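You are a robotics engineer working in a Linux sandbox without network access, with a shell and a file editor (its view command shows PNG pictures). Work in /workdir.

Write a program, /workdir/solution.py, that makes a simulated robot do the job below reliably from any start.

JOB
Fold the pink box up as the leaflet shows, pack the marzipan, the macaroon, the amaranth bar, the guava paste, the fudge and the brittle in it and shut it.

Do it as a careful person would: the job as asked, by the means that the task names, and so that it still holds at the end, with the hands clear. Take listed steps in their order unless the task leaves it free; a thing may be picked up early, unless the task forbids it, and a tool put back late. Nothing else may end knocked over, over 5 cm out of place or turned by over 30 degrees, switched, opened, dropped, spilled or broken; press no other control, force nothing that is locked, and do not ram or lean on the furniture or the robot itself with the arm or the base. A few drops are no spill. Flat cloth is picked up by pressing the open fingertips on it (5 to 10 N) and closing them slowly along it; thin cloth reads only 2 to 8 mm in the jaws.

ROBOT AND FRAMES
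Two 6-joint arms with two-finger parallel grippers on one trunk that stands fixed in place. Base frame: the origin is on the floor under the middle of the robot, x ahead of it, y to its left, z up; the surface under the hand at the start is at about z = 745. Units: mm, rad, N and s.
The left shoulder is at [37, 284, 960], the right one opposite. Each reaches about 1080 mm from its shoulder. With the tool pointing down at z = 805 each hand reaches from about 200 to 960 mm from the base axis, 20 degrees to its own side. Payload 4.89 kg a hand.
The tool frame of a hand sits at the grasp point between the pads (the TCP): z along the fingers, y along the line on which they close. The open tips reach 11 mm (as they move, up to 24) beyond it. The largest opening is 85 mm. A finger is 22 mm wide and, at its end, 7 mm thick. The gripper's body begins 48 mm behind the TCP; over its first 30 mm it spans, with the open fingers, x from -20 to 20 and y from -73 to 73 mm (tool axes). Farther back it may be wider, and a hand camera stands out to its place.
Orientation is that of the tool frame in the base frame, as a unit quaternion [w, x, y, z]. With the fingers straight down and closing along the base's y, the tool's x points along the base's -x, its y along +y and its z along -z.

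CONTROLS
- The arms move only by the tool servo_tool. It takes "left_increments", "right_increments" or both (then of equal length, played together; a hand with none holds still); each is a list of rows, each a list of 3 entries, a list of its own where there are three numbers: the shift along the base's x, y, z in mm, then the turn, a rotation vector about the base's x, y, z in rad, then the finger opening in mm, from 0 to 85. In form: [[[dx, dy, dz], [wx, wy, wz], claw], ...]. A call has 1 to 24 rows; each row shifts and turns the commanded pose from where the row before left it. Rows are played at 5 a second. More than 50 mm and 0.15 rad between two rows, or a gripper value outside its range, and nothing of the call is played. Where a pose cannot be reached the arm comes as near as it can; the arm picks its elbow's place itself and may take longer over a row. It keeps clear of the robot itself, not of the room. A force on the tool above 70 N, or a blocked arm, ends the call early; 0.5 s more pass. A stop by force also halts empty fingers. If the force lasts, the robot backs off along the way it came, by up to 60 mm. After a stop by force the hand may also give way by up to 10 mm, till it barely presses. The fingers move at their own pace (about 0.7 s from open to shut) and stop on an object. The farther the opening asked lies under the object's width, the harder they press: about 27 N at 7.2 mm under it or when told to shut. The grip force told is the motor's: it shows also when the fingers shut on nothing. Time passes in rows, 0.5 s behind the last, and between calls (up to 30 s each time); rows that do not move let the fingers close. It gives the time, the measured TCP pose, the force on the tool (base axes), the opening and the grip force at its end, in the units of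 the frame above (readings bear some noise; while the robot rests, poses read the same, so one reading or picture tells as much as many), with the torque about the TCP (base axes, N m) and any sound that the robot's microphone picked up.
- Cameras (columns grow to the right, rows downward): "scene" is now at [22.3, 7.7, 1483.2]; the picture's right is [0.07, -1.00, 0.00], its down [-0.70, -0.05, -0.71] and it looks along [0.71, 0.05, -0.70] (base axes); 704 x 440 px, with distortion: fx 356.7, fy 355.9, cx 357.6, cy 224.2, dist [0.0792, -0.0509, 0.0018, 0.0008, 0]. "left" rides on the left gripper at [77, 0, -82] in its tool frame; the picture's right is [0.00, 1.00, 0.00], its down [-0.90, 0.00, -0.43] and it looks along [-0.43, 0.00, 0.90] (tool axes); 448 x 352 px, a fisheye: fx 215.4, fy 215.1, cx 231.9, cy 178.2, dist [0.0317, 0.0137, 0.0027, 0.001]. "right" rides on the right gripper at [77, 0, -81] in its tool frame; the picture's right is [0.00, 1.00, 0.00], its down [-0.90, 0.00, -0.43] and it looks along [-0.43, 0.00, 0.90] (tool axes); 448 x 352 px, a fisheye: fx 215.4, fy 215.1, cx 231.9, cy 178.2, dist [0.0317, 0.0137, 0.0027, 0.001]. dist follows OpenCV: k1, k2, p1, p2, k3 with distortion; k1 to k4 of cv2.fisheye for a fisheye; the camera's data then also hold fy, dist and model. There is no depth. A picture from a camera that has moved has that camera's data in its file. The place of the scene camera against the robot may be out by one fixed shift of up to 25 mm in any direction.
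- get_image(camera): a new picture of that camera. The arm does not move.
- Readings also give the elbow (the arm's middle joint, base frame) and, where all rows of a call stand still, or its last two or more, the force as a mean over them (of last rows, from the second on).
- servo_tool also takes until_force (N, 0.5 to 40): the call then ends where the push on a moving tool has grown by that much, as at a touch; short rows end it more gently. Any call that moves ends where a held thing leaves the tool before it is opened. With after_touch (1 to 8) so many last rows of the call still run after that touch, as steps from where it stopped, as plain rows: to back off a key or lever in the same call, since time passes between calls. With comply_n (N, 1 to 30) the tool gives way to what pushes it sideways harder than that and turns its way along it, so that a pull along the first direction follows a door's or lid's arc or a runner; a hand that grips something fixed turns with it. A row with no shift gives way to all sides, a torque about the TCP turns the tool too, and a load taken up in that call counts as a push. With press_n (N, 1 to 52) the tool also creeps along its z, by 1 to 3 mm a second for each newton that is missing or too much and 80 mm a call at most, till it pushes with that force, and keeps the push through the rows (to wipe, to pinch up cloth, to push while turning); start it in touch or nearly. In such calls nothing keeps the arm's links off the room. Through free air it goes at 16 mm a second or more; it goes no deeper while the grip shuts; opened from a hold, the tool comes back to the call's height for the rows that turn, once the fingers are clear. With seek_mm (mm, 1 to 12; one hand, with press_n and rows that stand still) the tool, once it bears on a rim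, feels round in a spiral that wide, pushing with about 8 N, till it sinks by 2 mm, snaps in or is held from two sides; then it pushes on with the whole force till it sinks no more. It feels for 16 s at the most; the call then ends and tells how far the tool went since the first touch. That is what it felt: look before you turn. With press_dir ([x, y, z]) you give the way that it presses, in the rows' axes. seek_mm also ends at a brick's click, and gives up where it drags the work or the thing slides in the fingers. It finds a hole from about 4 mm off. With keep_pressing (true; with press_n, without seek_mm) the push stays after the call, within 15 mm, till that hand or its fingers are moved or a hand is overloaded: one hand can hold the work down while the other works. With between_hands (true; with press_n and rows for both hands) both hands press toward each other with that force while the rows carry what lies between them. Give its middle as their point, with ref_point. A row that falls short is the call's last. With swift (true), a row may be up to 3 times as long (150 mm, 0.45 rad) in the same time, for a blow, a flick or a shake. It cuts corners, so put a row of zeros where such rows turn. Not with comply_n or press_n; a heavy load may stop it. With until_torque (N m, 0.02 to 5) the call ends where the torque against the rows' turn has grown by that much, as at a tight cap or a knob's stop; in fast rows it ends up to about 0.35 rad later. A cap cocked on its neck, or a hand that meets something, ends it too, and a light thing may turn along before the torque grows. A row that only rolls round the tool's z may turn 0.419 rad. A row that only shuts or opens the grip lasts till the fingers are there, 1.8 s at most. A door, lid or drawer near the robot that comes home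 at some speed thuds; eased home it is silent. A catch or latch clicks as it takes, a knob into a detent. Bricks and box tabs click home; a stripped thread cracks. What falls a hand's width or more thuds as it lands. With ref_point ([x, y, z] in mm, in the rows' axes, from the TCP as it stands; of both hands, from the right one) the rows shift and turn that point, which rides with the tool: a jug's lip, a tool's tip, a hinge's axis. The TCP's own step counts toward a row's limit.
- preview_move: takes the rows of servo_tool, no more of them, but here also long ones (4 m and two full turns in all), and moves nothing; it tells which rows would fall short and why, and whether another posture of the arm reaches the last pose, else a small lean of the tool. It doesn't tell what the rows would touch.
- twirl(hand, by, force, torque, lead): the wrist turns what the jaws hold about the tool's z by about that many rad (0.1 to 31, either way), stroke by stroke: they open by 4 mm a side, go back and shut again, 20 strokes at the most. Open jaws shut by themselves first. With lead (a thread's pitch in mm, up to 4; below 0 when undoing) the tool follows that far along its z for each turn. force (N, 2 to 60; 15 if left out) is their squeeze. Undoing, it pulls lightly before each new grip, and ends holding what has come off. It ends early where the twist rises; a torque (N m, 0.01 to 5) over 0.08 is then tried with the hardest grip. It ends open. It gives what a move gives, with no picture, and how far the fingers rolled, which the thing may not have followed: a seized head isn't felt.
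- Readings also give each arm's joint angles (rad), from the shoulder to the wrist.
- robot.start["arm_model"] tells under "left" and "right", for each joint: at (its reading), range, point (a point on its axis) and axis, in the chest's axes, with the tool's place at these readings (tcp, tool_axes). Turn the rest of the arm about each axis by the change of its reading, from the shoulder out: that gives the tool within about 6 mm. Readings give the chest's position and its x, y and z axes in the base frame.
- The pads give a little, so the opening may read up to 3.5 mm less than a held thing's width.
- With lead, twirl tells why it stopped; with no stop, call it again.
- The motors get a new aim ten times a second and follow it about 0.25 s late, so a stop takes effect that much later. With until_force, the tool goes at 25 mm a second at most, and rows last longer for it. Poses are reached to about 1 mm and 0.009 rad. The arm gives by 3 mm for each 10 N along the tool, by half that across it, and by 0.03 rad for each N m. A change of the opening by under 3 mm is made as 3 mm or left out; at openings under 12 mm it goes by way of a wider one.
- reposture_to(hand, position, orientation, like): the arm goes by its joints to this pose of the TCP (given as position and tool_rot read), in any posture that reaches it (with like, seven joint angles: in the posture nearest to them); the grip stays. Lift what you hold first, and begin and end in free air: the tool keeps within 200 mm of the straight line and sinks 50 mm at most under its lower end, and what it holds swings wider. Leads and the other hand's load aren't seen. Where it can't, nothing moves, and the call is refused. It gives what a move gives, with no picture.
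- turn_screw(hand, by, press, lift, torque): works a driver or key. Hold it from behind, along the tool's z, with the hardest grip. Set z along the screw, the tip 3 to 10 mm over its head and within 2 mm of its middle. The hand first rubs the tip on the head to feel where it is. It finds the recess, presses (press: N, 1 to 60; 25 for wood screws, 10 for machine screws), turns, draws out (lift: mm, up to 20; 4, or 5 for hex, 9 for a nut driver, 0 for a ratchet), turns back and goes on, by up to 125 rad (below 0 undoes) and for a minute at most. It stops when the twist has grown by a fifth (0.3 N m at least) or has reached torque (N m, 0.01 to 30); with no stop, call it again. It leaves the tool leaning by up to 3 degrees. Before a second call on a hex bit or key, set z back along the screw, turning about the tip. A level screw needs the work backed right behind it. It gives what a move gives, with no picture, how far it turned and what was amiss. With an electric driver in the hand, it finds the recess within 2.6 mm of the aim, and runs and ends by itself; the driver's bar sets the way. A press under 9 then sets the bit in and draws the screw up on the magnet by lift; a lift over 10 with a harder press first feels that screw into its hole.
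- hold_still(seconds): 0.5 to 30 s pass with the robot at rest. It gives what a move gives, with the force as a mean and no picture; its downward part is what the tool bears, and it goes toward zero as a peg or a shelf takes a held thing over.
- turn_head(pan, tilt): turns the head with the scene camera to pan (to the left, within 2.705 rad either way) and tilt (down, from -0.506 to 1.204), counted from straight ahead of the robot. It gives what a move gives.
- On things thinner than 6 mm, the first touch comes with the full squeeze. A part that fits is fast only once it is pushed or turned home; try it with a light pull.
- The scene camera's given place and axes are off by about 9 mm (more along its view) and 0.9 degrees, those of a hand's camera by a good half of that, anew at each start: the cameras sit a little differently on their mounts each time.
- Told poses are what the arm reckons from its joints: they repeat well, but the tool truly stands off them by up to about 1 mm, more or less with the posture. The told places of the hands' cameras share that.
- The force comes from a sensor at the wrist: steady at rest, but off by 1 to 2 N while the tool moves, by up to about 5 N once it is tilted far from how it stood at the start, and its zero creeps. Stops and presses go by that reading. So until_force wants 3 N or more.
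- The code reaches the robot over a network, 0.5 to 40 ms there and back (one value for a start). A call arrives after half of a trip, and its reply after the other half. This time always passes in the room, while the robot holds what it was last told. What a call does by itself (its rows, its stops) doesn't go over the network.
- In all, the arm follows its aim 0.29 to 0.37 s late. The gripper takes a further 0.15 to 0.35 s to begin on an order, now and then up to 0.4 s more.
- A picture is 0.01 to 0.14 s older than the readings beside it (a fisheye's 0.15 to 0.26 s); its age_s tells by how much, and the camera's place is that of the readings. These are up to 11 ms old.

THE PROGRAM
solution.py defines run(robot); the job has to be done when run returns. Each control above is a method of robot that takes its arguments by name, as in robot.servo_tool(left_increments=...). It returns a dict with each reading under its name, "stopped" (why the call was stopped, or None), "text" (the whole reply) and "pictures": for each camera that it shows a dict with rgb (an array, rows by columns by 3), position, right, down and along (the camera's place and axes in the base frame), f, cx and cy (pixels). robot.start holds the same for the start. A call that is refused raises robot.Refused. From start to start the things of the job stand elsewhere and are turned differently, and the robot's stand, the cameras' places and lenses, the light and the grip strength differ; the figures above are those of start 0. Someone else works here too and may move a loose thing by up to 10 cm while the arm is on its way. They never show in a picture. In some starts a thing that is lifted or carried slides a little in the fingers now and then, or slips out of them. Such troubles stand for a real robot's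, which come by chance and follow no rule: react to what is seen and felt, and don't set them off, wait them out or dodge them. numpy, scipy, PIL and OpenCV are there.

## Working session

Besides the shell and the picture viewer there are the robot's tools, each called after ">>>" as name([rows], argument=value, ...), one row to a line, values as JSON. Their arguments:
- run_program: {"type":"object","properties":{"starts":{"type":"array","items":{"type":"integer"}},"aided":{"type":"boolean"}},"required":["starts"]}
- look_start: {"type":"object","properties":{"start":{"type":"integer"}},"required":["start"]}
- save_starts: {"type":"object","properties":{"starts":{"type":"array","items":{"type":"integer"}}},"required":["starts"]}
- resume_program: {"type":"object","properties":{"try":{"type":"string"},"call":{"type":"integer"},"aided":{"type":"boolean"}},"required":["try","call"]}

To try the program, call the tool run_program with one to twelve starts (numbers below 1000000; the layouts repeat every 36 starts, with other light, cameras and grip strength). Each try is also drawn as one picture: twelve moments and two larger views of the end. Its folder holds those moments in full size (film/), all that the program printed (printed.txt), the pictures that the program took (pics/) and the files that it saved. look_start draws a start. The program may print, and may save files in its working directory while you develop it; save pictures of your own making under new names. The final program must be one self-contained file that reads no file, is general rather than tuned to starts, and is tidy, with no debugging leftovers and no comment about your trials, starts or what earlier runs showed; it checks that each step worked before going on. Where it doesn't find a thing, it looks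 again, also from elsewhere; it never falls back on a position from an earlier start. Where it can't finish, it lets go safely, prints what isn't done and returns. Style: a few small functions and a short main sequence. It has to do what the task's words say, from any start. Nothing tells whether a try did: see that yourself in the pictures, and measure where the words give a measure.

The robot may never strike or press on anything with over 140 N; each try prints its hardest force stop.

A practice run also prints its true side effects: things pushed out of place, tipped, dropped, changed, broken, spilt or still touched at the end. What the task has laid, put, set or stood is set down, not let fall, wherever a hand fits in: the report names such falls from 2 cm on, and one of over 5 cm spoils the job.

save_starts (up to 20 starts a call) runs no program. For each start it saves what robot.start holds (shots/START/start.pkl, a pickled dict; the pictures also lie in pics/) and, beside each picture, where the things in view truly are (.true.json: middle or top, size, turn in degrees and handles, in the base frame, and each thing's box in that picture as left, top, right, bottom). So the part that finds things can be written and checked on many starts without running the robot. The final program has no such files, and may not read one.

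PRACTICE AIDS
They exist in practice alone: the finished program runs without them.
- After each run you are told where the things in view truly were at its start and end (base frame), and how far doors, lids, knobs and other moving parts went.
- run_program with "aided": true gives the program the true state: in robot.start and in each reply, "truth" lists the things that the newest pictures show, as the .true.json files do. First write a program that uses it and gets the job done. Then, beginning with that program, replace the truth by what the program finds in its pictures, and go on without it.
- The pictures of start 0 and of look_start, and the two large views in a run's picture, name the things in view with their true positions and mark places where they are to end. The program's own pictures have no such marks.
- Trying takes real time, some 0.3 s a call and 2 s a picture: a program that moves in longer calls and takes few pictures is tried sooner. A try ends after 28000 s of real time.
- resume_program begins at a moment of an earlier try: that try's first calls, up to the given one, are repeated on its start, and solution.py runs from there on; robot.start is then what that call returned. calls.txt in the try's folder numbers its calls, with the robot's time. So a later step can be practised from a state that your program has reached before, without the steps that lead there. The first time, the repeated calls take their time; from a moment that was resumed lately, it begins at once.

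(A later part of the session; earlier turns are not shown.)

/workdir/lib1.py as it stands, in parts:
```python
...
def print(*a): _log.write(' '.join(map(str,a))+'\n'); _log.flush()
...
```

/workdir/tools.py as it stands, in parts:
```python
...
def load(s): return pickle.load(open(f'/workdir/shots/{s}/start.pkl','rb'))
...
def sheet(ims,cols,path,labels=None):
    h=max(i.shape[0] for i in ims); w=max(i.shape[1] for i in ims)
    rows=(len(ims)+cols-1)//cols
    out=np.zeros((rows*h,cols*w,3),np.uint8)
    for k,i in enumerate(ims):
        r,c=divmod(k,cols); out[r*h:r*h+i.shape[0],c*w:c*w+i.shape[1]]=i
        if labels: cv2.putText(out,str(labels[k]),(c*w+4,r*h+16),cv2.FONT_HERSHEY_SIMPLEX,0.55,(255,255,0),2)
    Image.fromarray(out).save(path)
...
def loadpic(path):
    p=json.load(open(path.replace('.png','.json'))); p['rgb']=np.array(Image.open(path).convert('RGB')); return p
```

View /tmp/a.png

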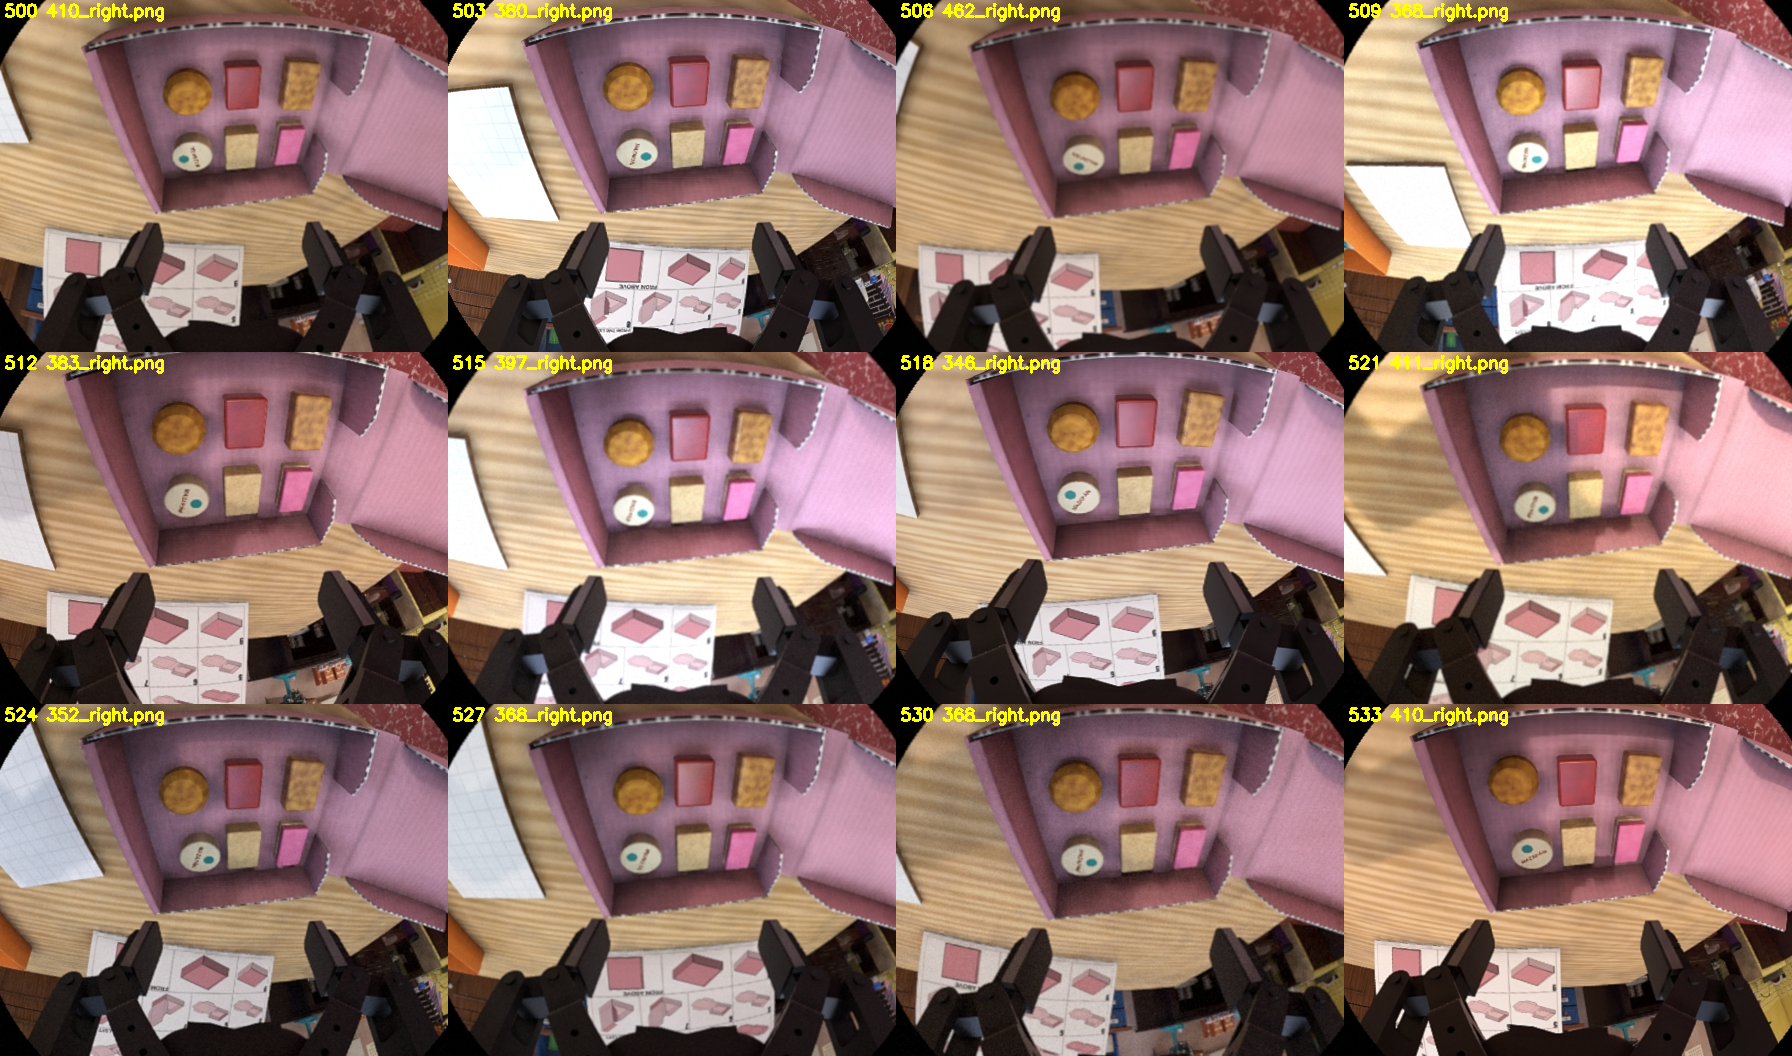

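View /tmp/b.png

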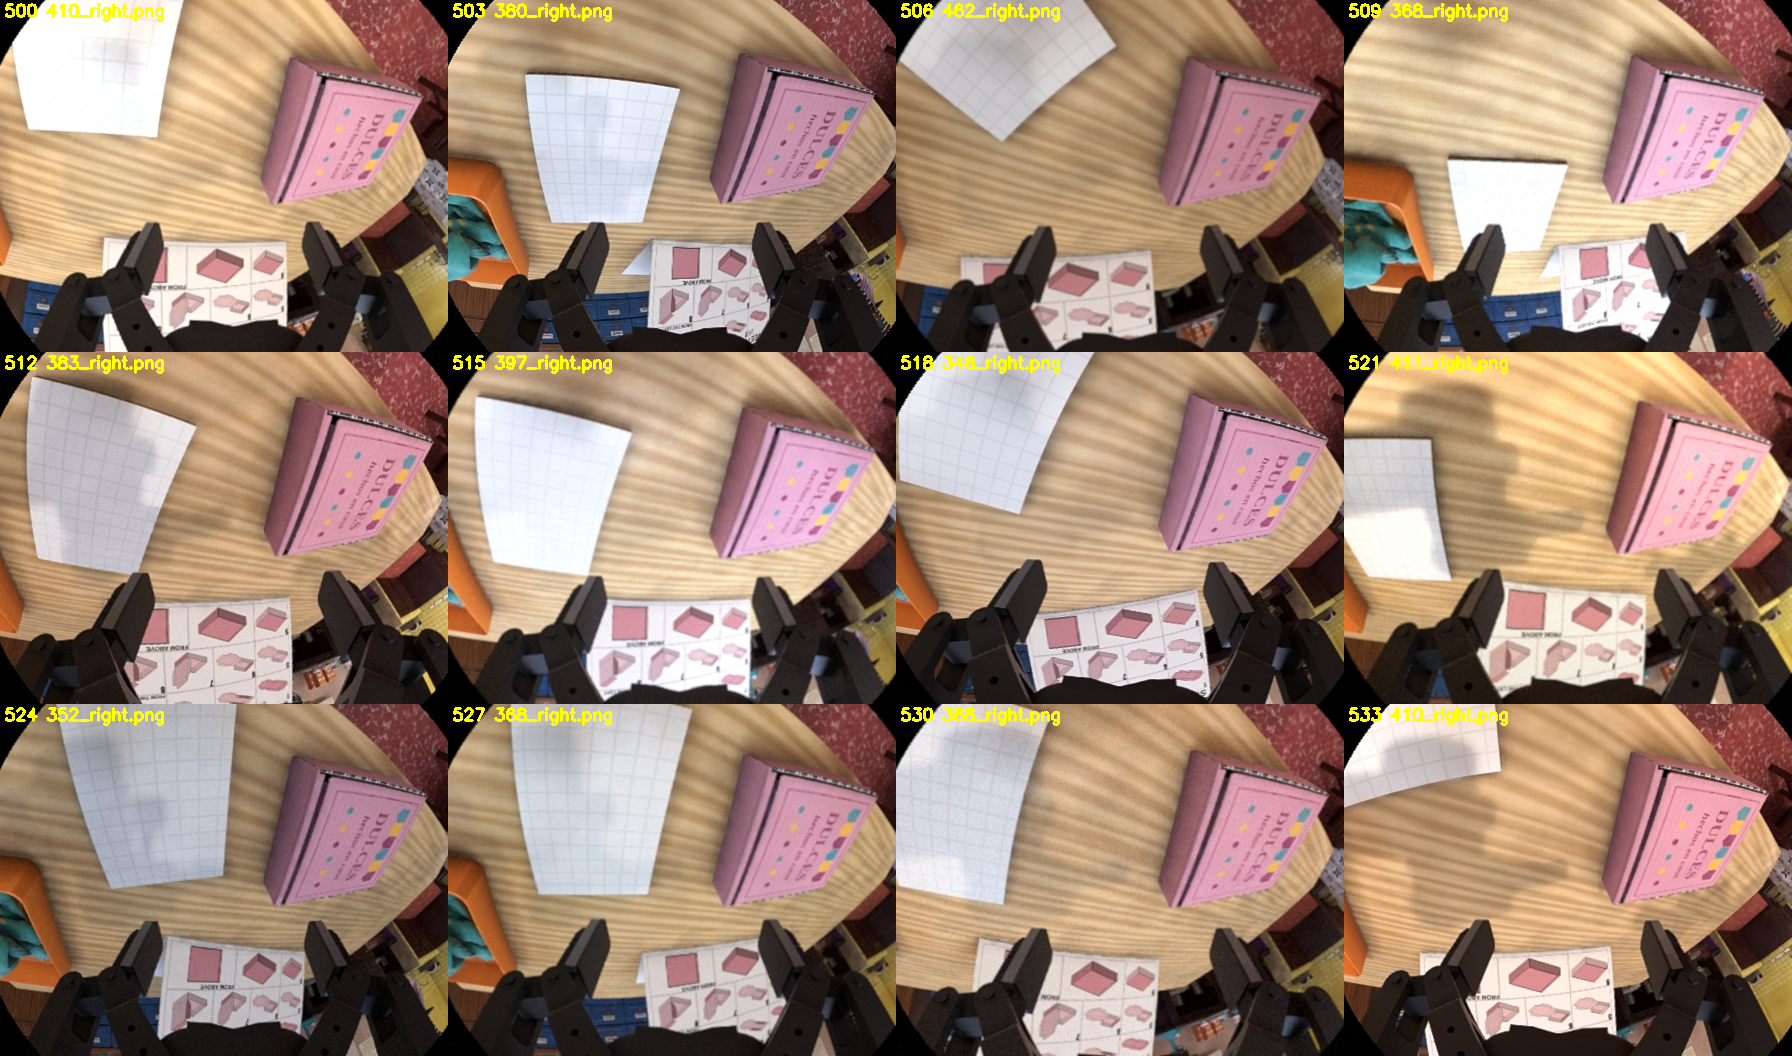

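```bash
cd /workdir; cat > s41.py <<'E'
import glob,json,numpy as np
for d in sorted(glob.glob('runs/046_*')):
    F=[f for f in sorted(glob.glob(d+'/pics/*.json')) if 'scene' not in f and 'true' not in f]
    J=[json.load(open(f)) for f in F]
    J=[j.get('camera',j) for j in J]
    P=np.array([j['position'] for j in J]); A=np.array([j['along'] for j in J])
    ov=[i for i in range(len(F)) if 'right' in F[i] and np.linalg.norm(P[i]-P[-3])<25 and A[i]@A[-3]>.98]
    print(d[-3:],len(F),'overbox',len(ov),[F[i].split('/')[-1][:3] for i in ov],'gaps',np.diff(ov).tolist(),'before',ov[0])
E
python s41.py
```

```text
500 74 overbox 8 ['278', '295', '312', '330', '347', '377', '394', '410'] gaps [3, 3, 3, 3, 7, 3, 3] before 46
503 61 overbox 7 ['277', '293', '310', '328', '346', '363', '380'] gaps [3, 3, 3, 3, 3, 3] before 40
506 79 overbox 9 ['289', '306', '323', '344', '374', '394', '428', '445', '462'] gaps [3, 3, 3, 9, 3, 9, 3, 3] before 40
509 61 overbox 7 ['263', '280', '297', '315', '335', '352', '368'] gaps [3, 3, 3, 3, 3, 3] before 40
512 70 overbox 8 ['251', '268', '289', '314', '332', '350', '367', '383'] gaps [3, 3, 7, 3, 3, 3, 3] before 42
515 75 overbox 9 ['232', '249', '266', '287', '314', '334', '350', '368', '397'] gaps [3, 3, 3, 7, 3, 3, 3, 9] before 38
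518 61 overbox 7 ['242', '259', '276', '294', '312', '329', '346'] gaps [3, 3, 3, 3, 3, 3] before 40
521 79 overbox 9 ['242', '259', '280', '311', '340', '358', '378', '395', '411'] gaps [3, 3, 9, 9, 3, 3, 3, 3] before 40
524 59 overbox 7 ['245', '262', '279', '297', '318', '335', '352'] gaps [3, 3, 3, 3, 3, 3] before 38
527 63 overbox 7 ['262', '279', '296', '314', '334', '351', '368'] gaps [3, 3, 3, 3, 3, 3] before 42
530 67 overbox 7 ['264', '281', '298', '316', '334', '351', '368'] gaps [3, 3, 3, 3, 3, 3] before 46
533 72 overbox 8 ['274', '291', '308', '326', '347', '364', '393', '410'] gaps [3, 3, 3, 3, 3, 9, 3] before 42
```

```bash
cd /workdir; cat > s42.py <<'E'
import glob,sys
from tools import *
def go(cases,out):
    ims=[];names=[]
    for s,n in cases:
        F=[f for f in sorted(glob.glob(f'runs/046_start{s}/pics/*.png')) if 'scene' not in f]
        i=[k for k,f in enumerate(F) if int(f.split('/')[-1][:3])==n][0]
        for f in (F[i-1],F[i+1],F[i+2],F[i+4]):
            ims.append(loadpic(f)['rgb']); names.append(f'{s} '+f.split('/')[-1])
    sheet(ims,4,out,names)
go([(500,347),(506,344),(506,394)],'/tmp/a.png')
go([(512,289),(515,287),(515,368)],'/tmp/b.png')
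go([(521,280),(521,311),(533,364)],'/tmp/c.png')
E
python s42.py
```

```text
(no output)
```

View /tmp/a.png

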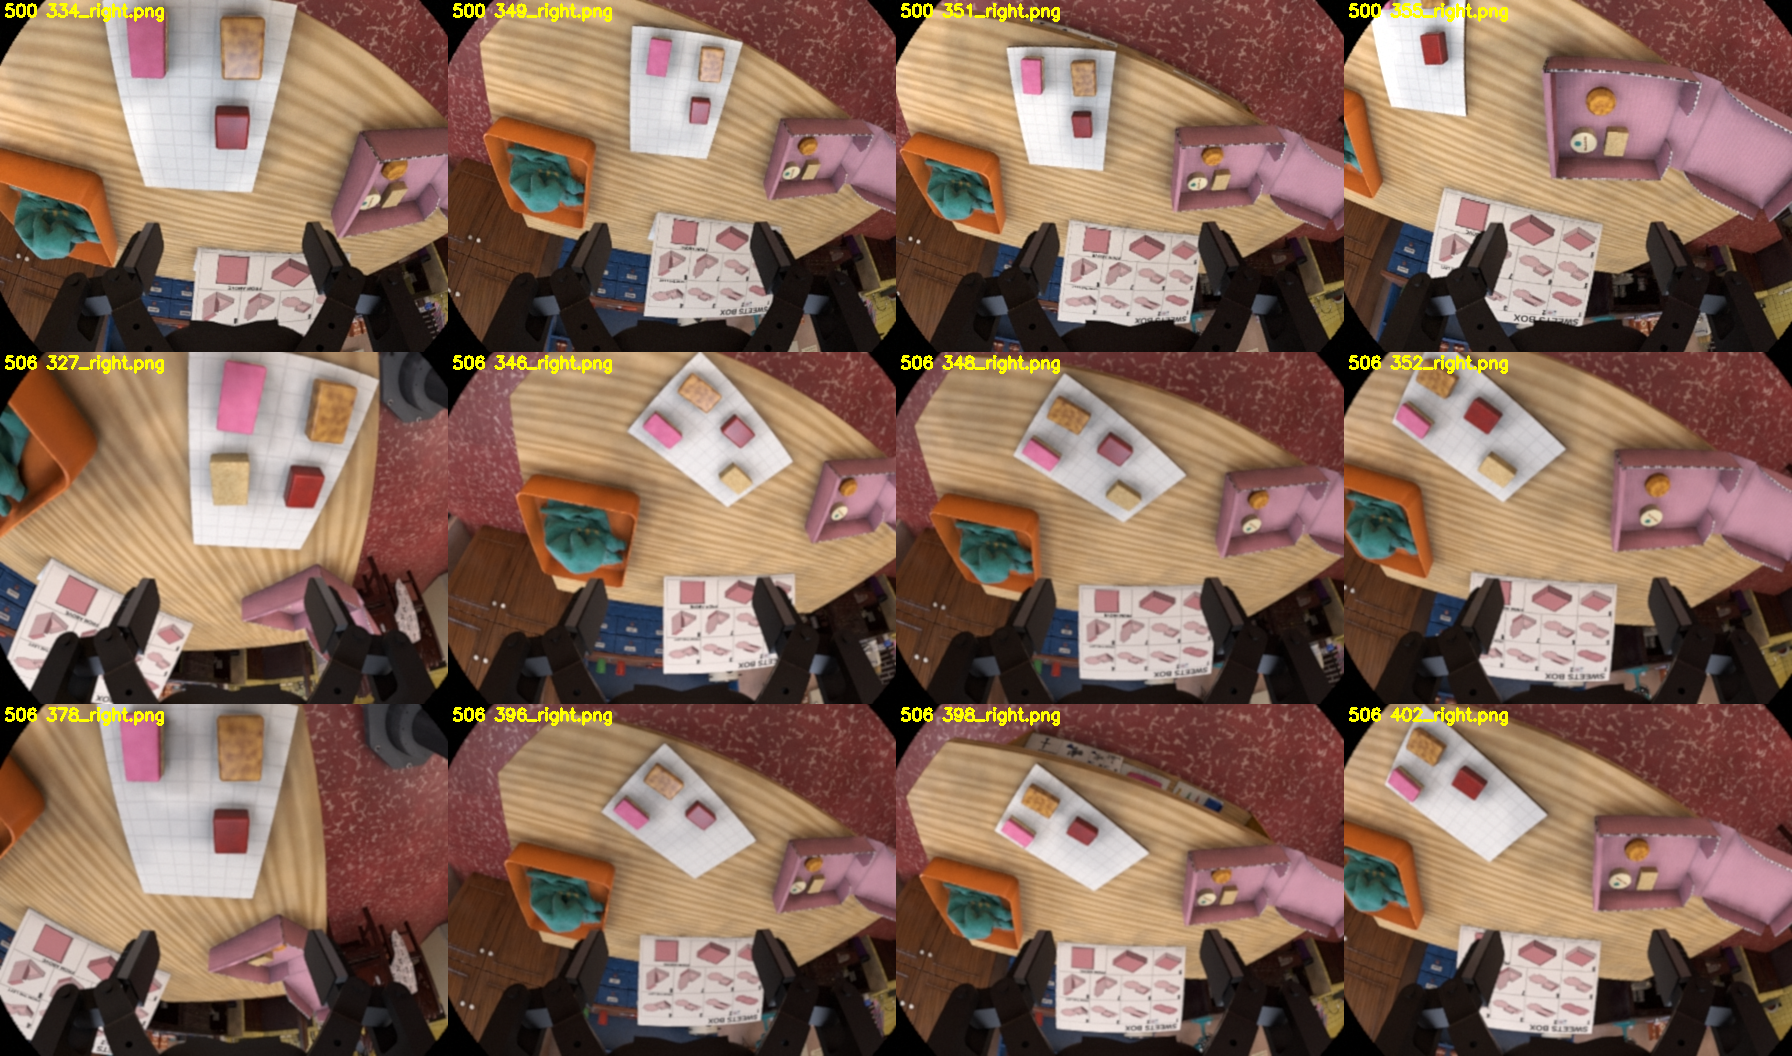

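View /tmp/b.png

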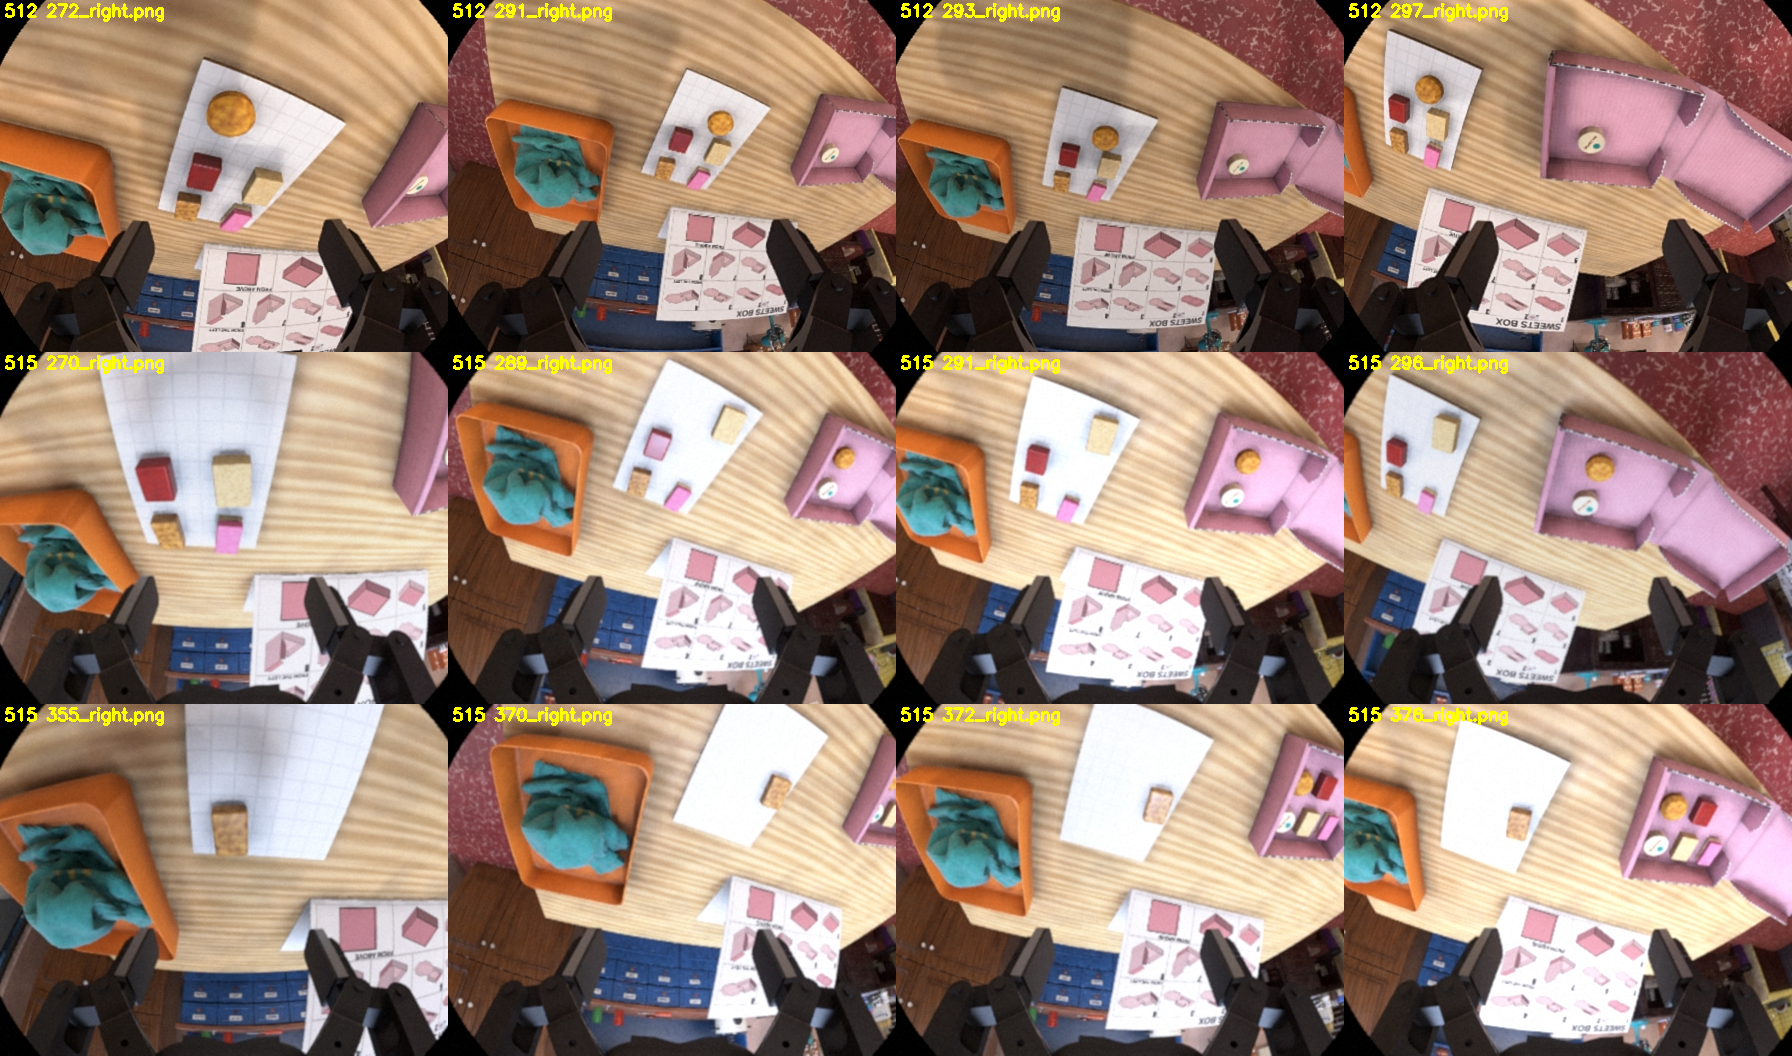

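View /tmp/c.png

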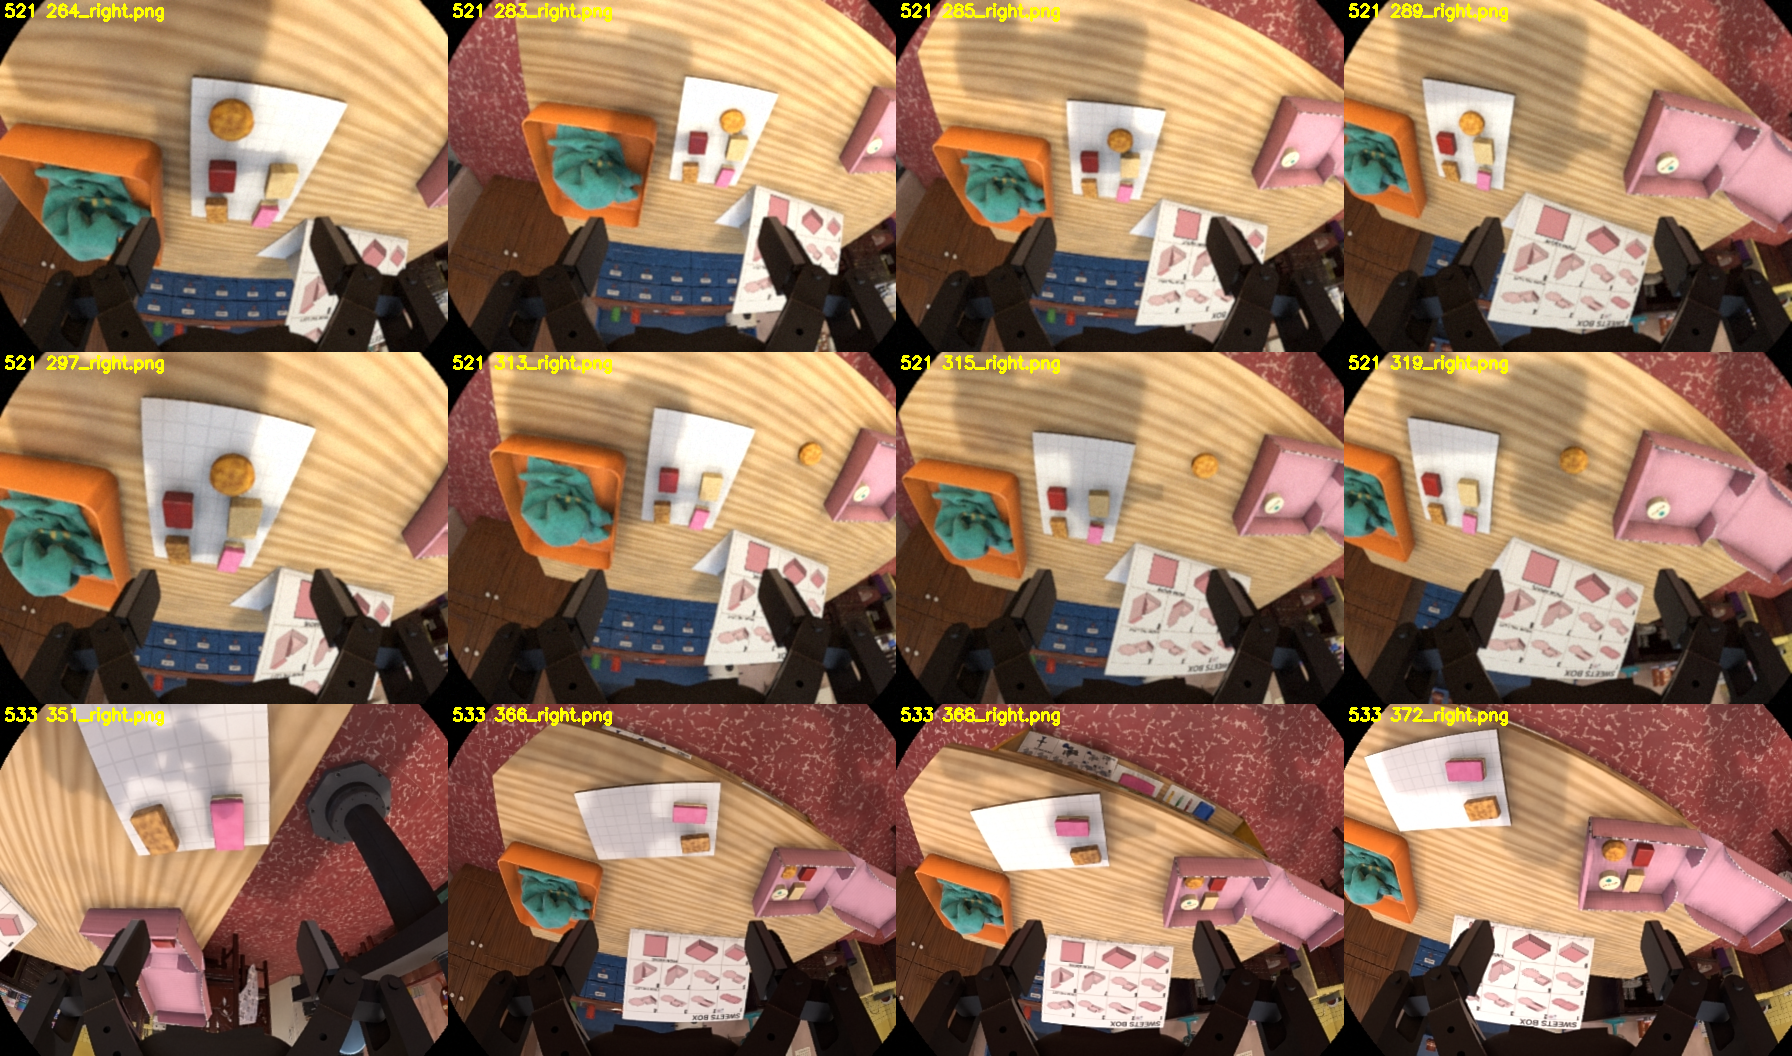

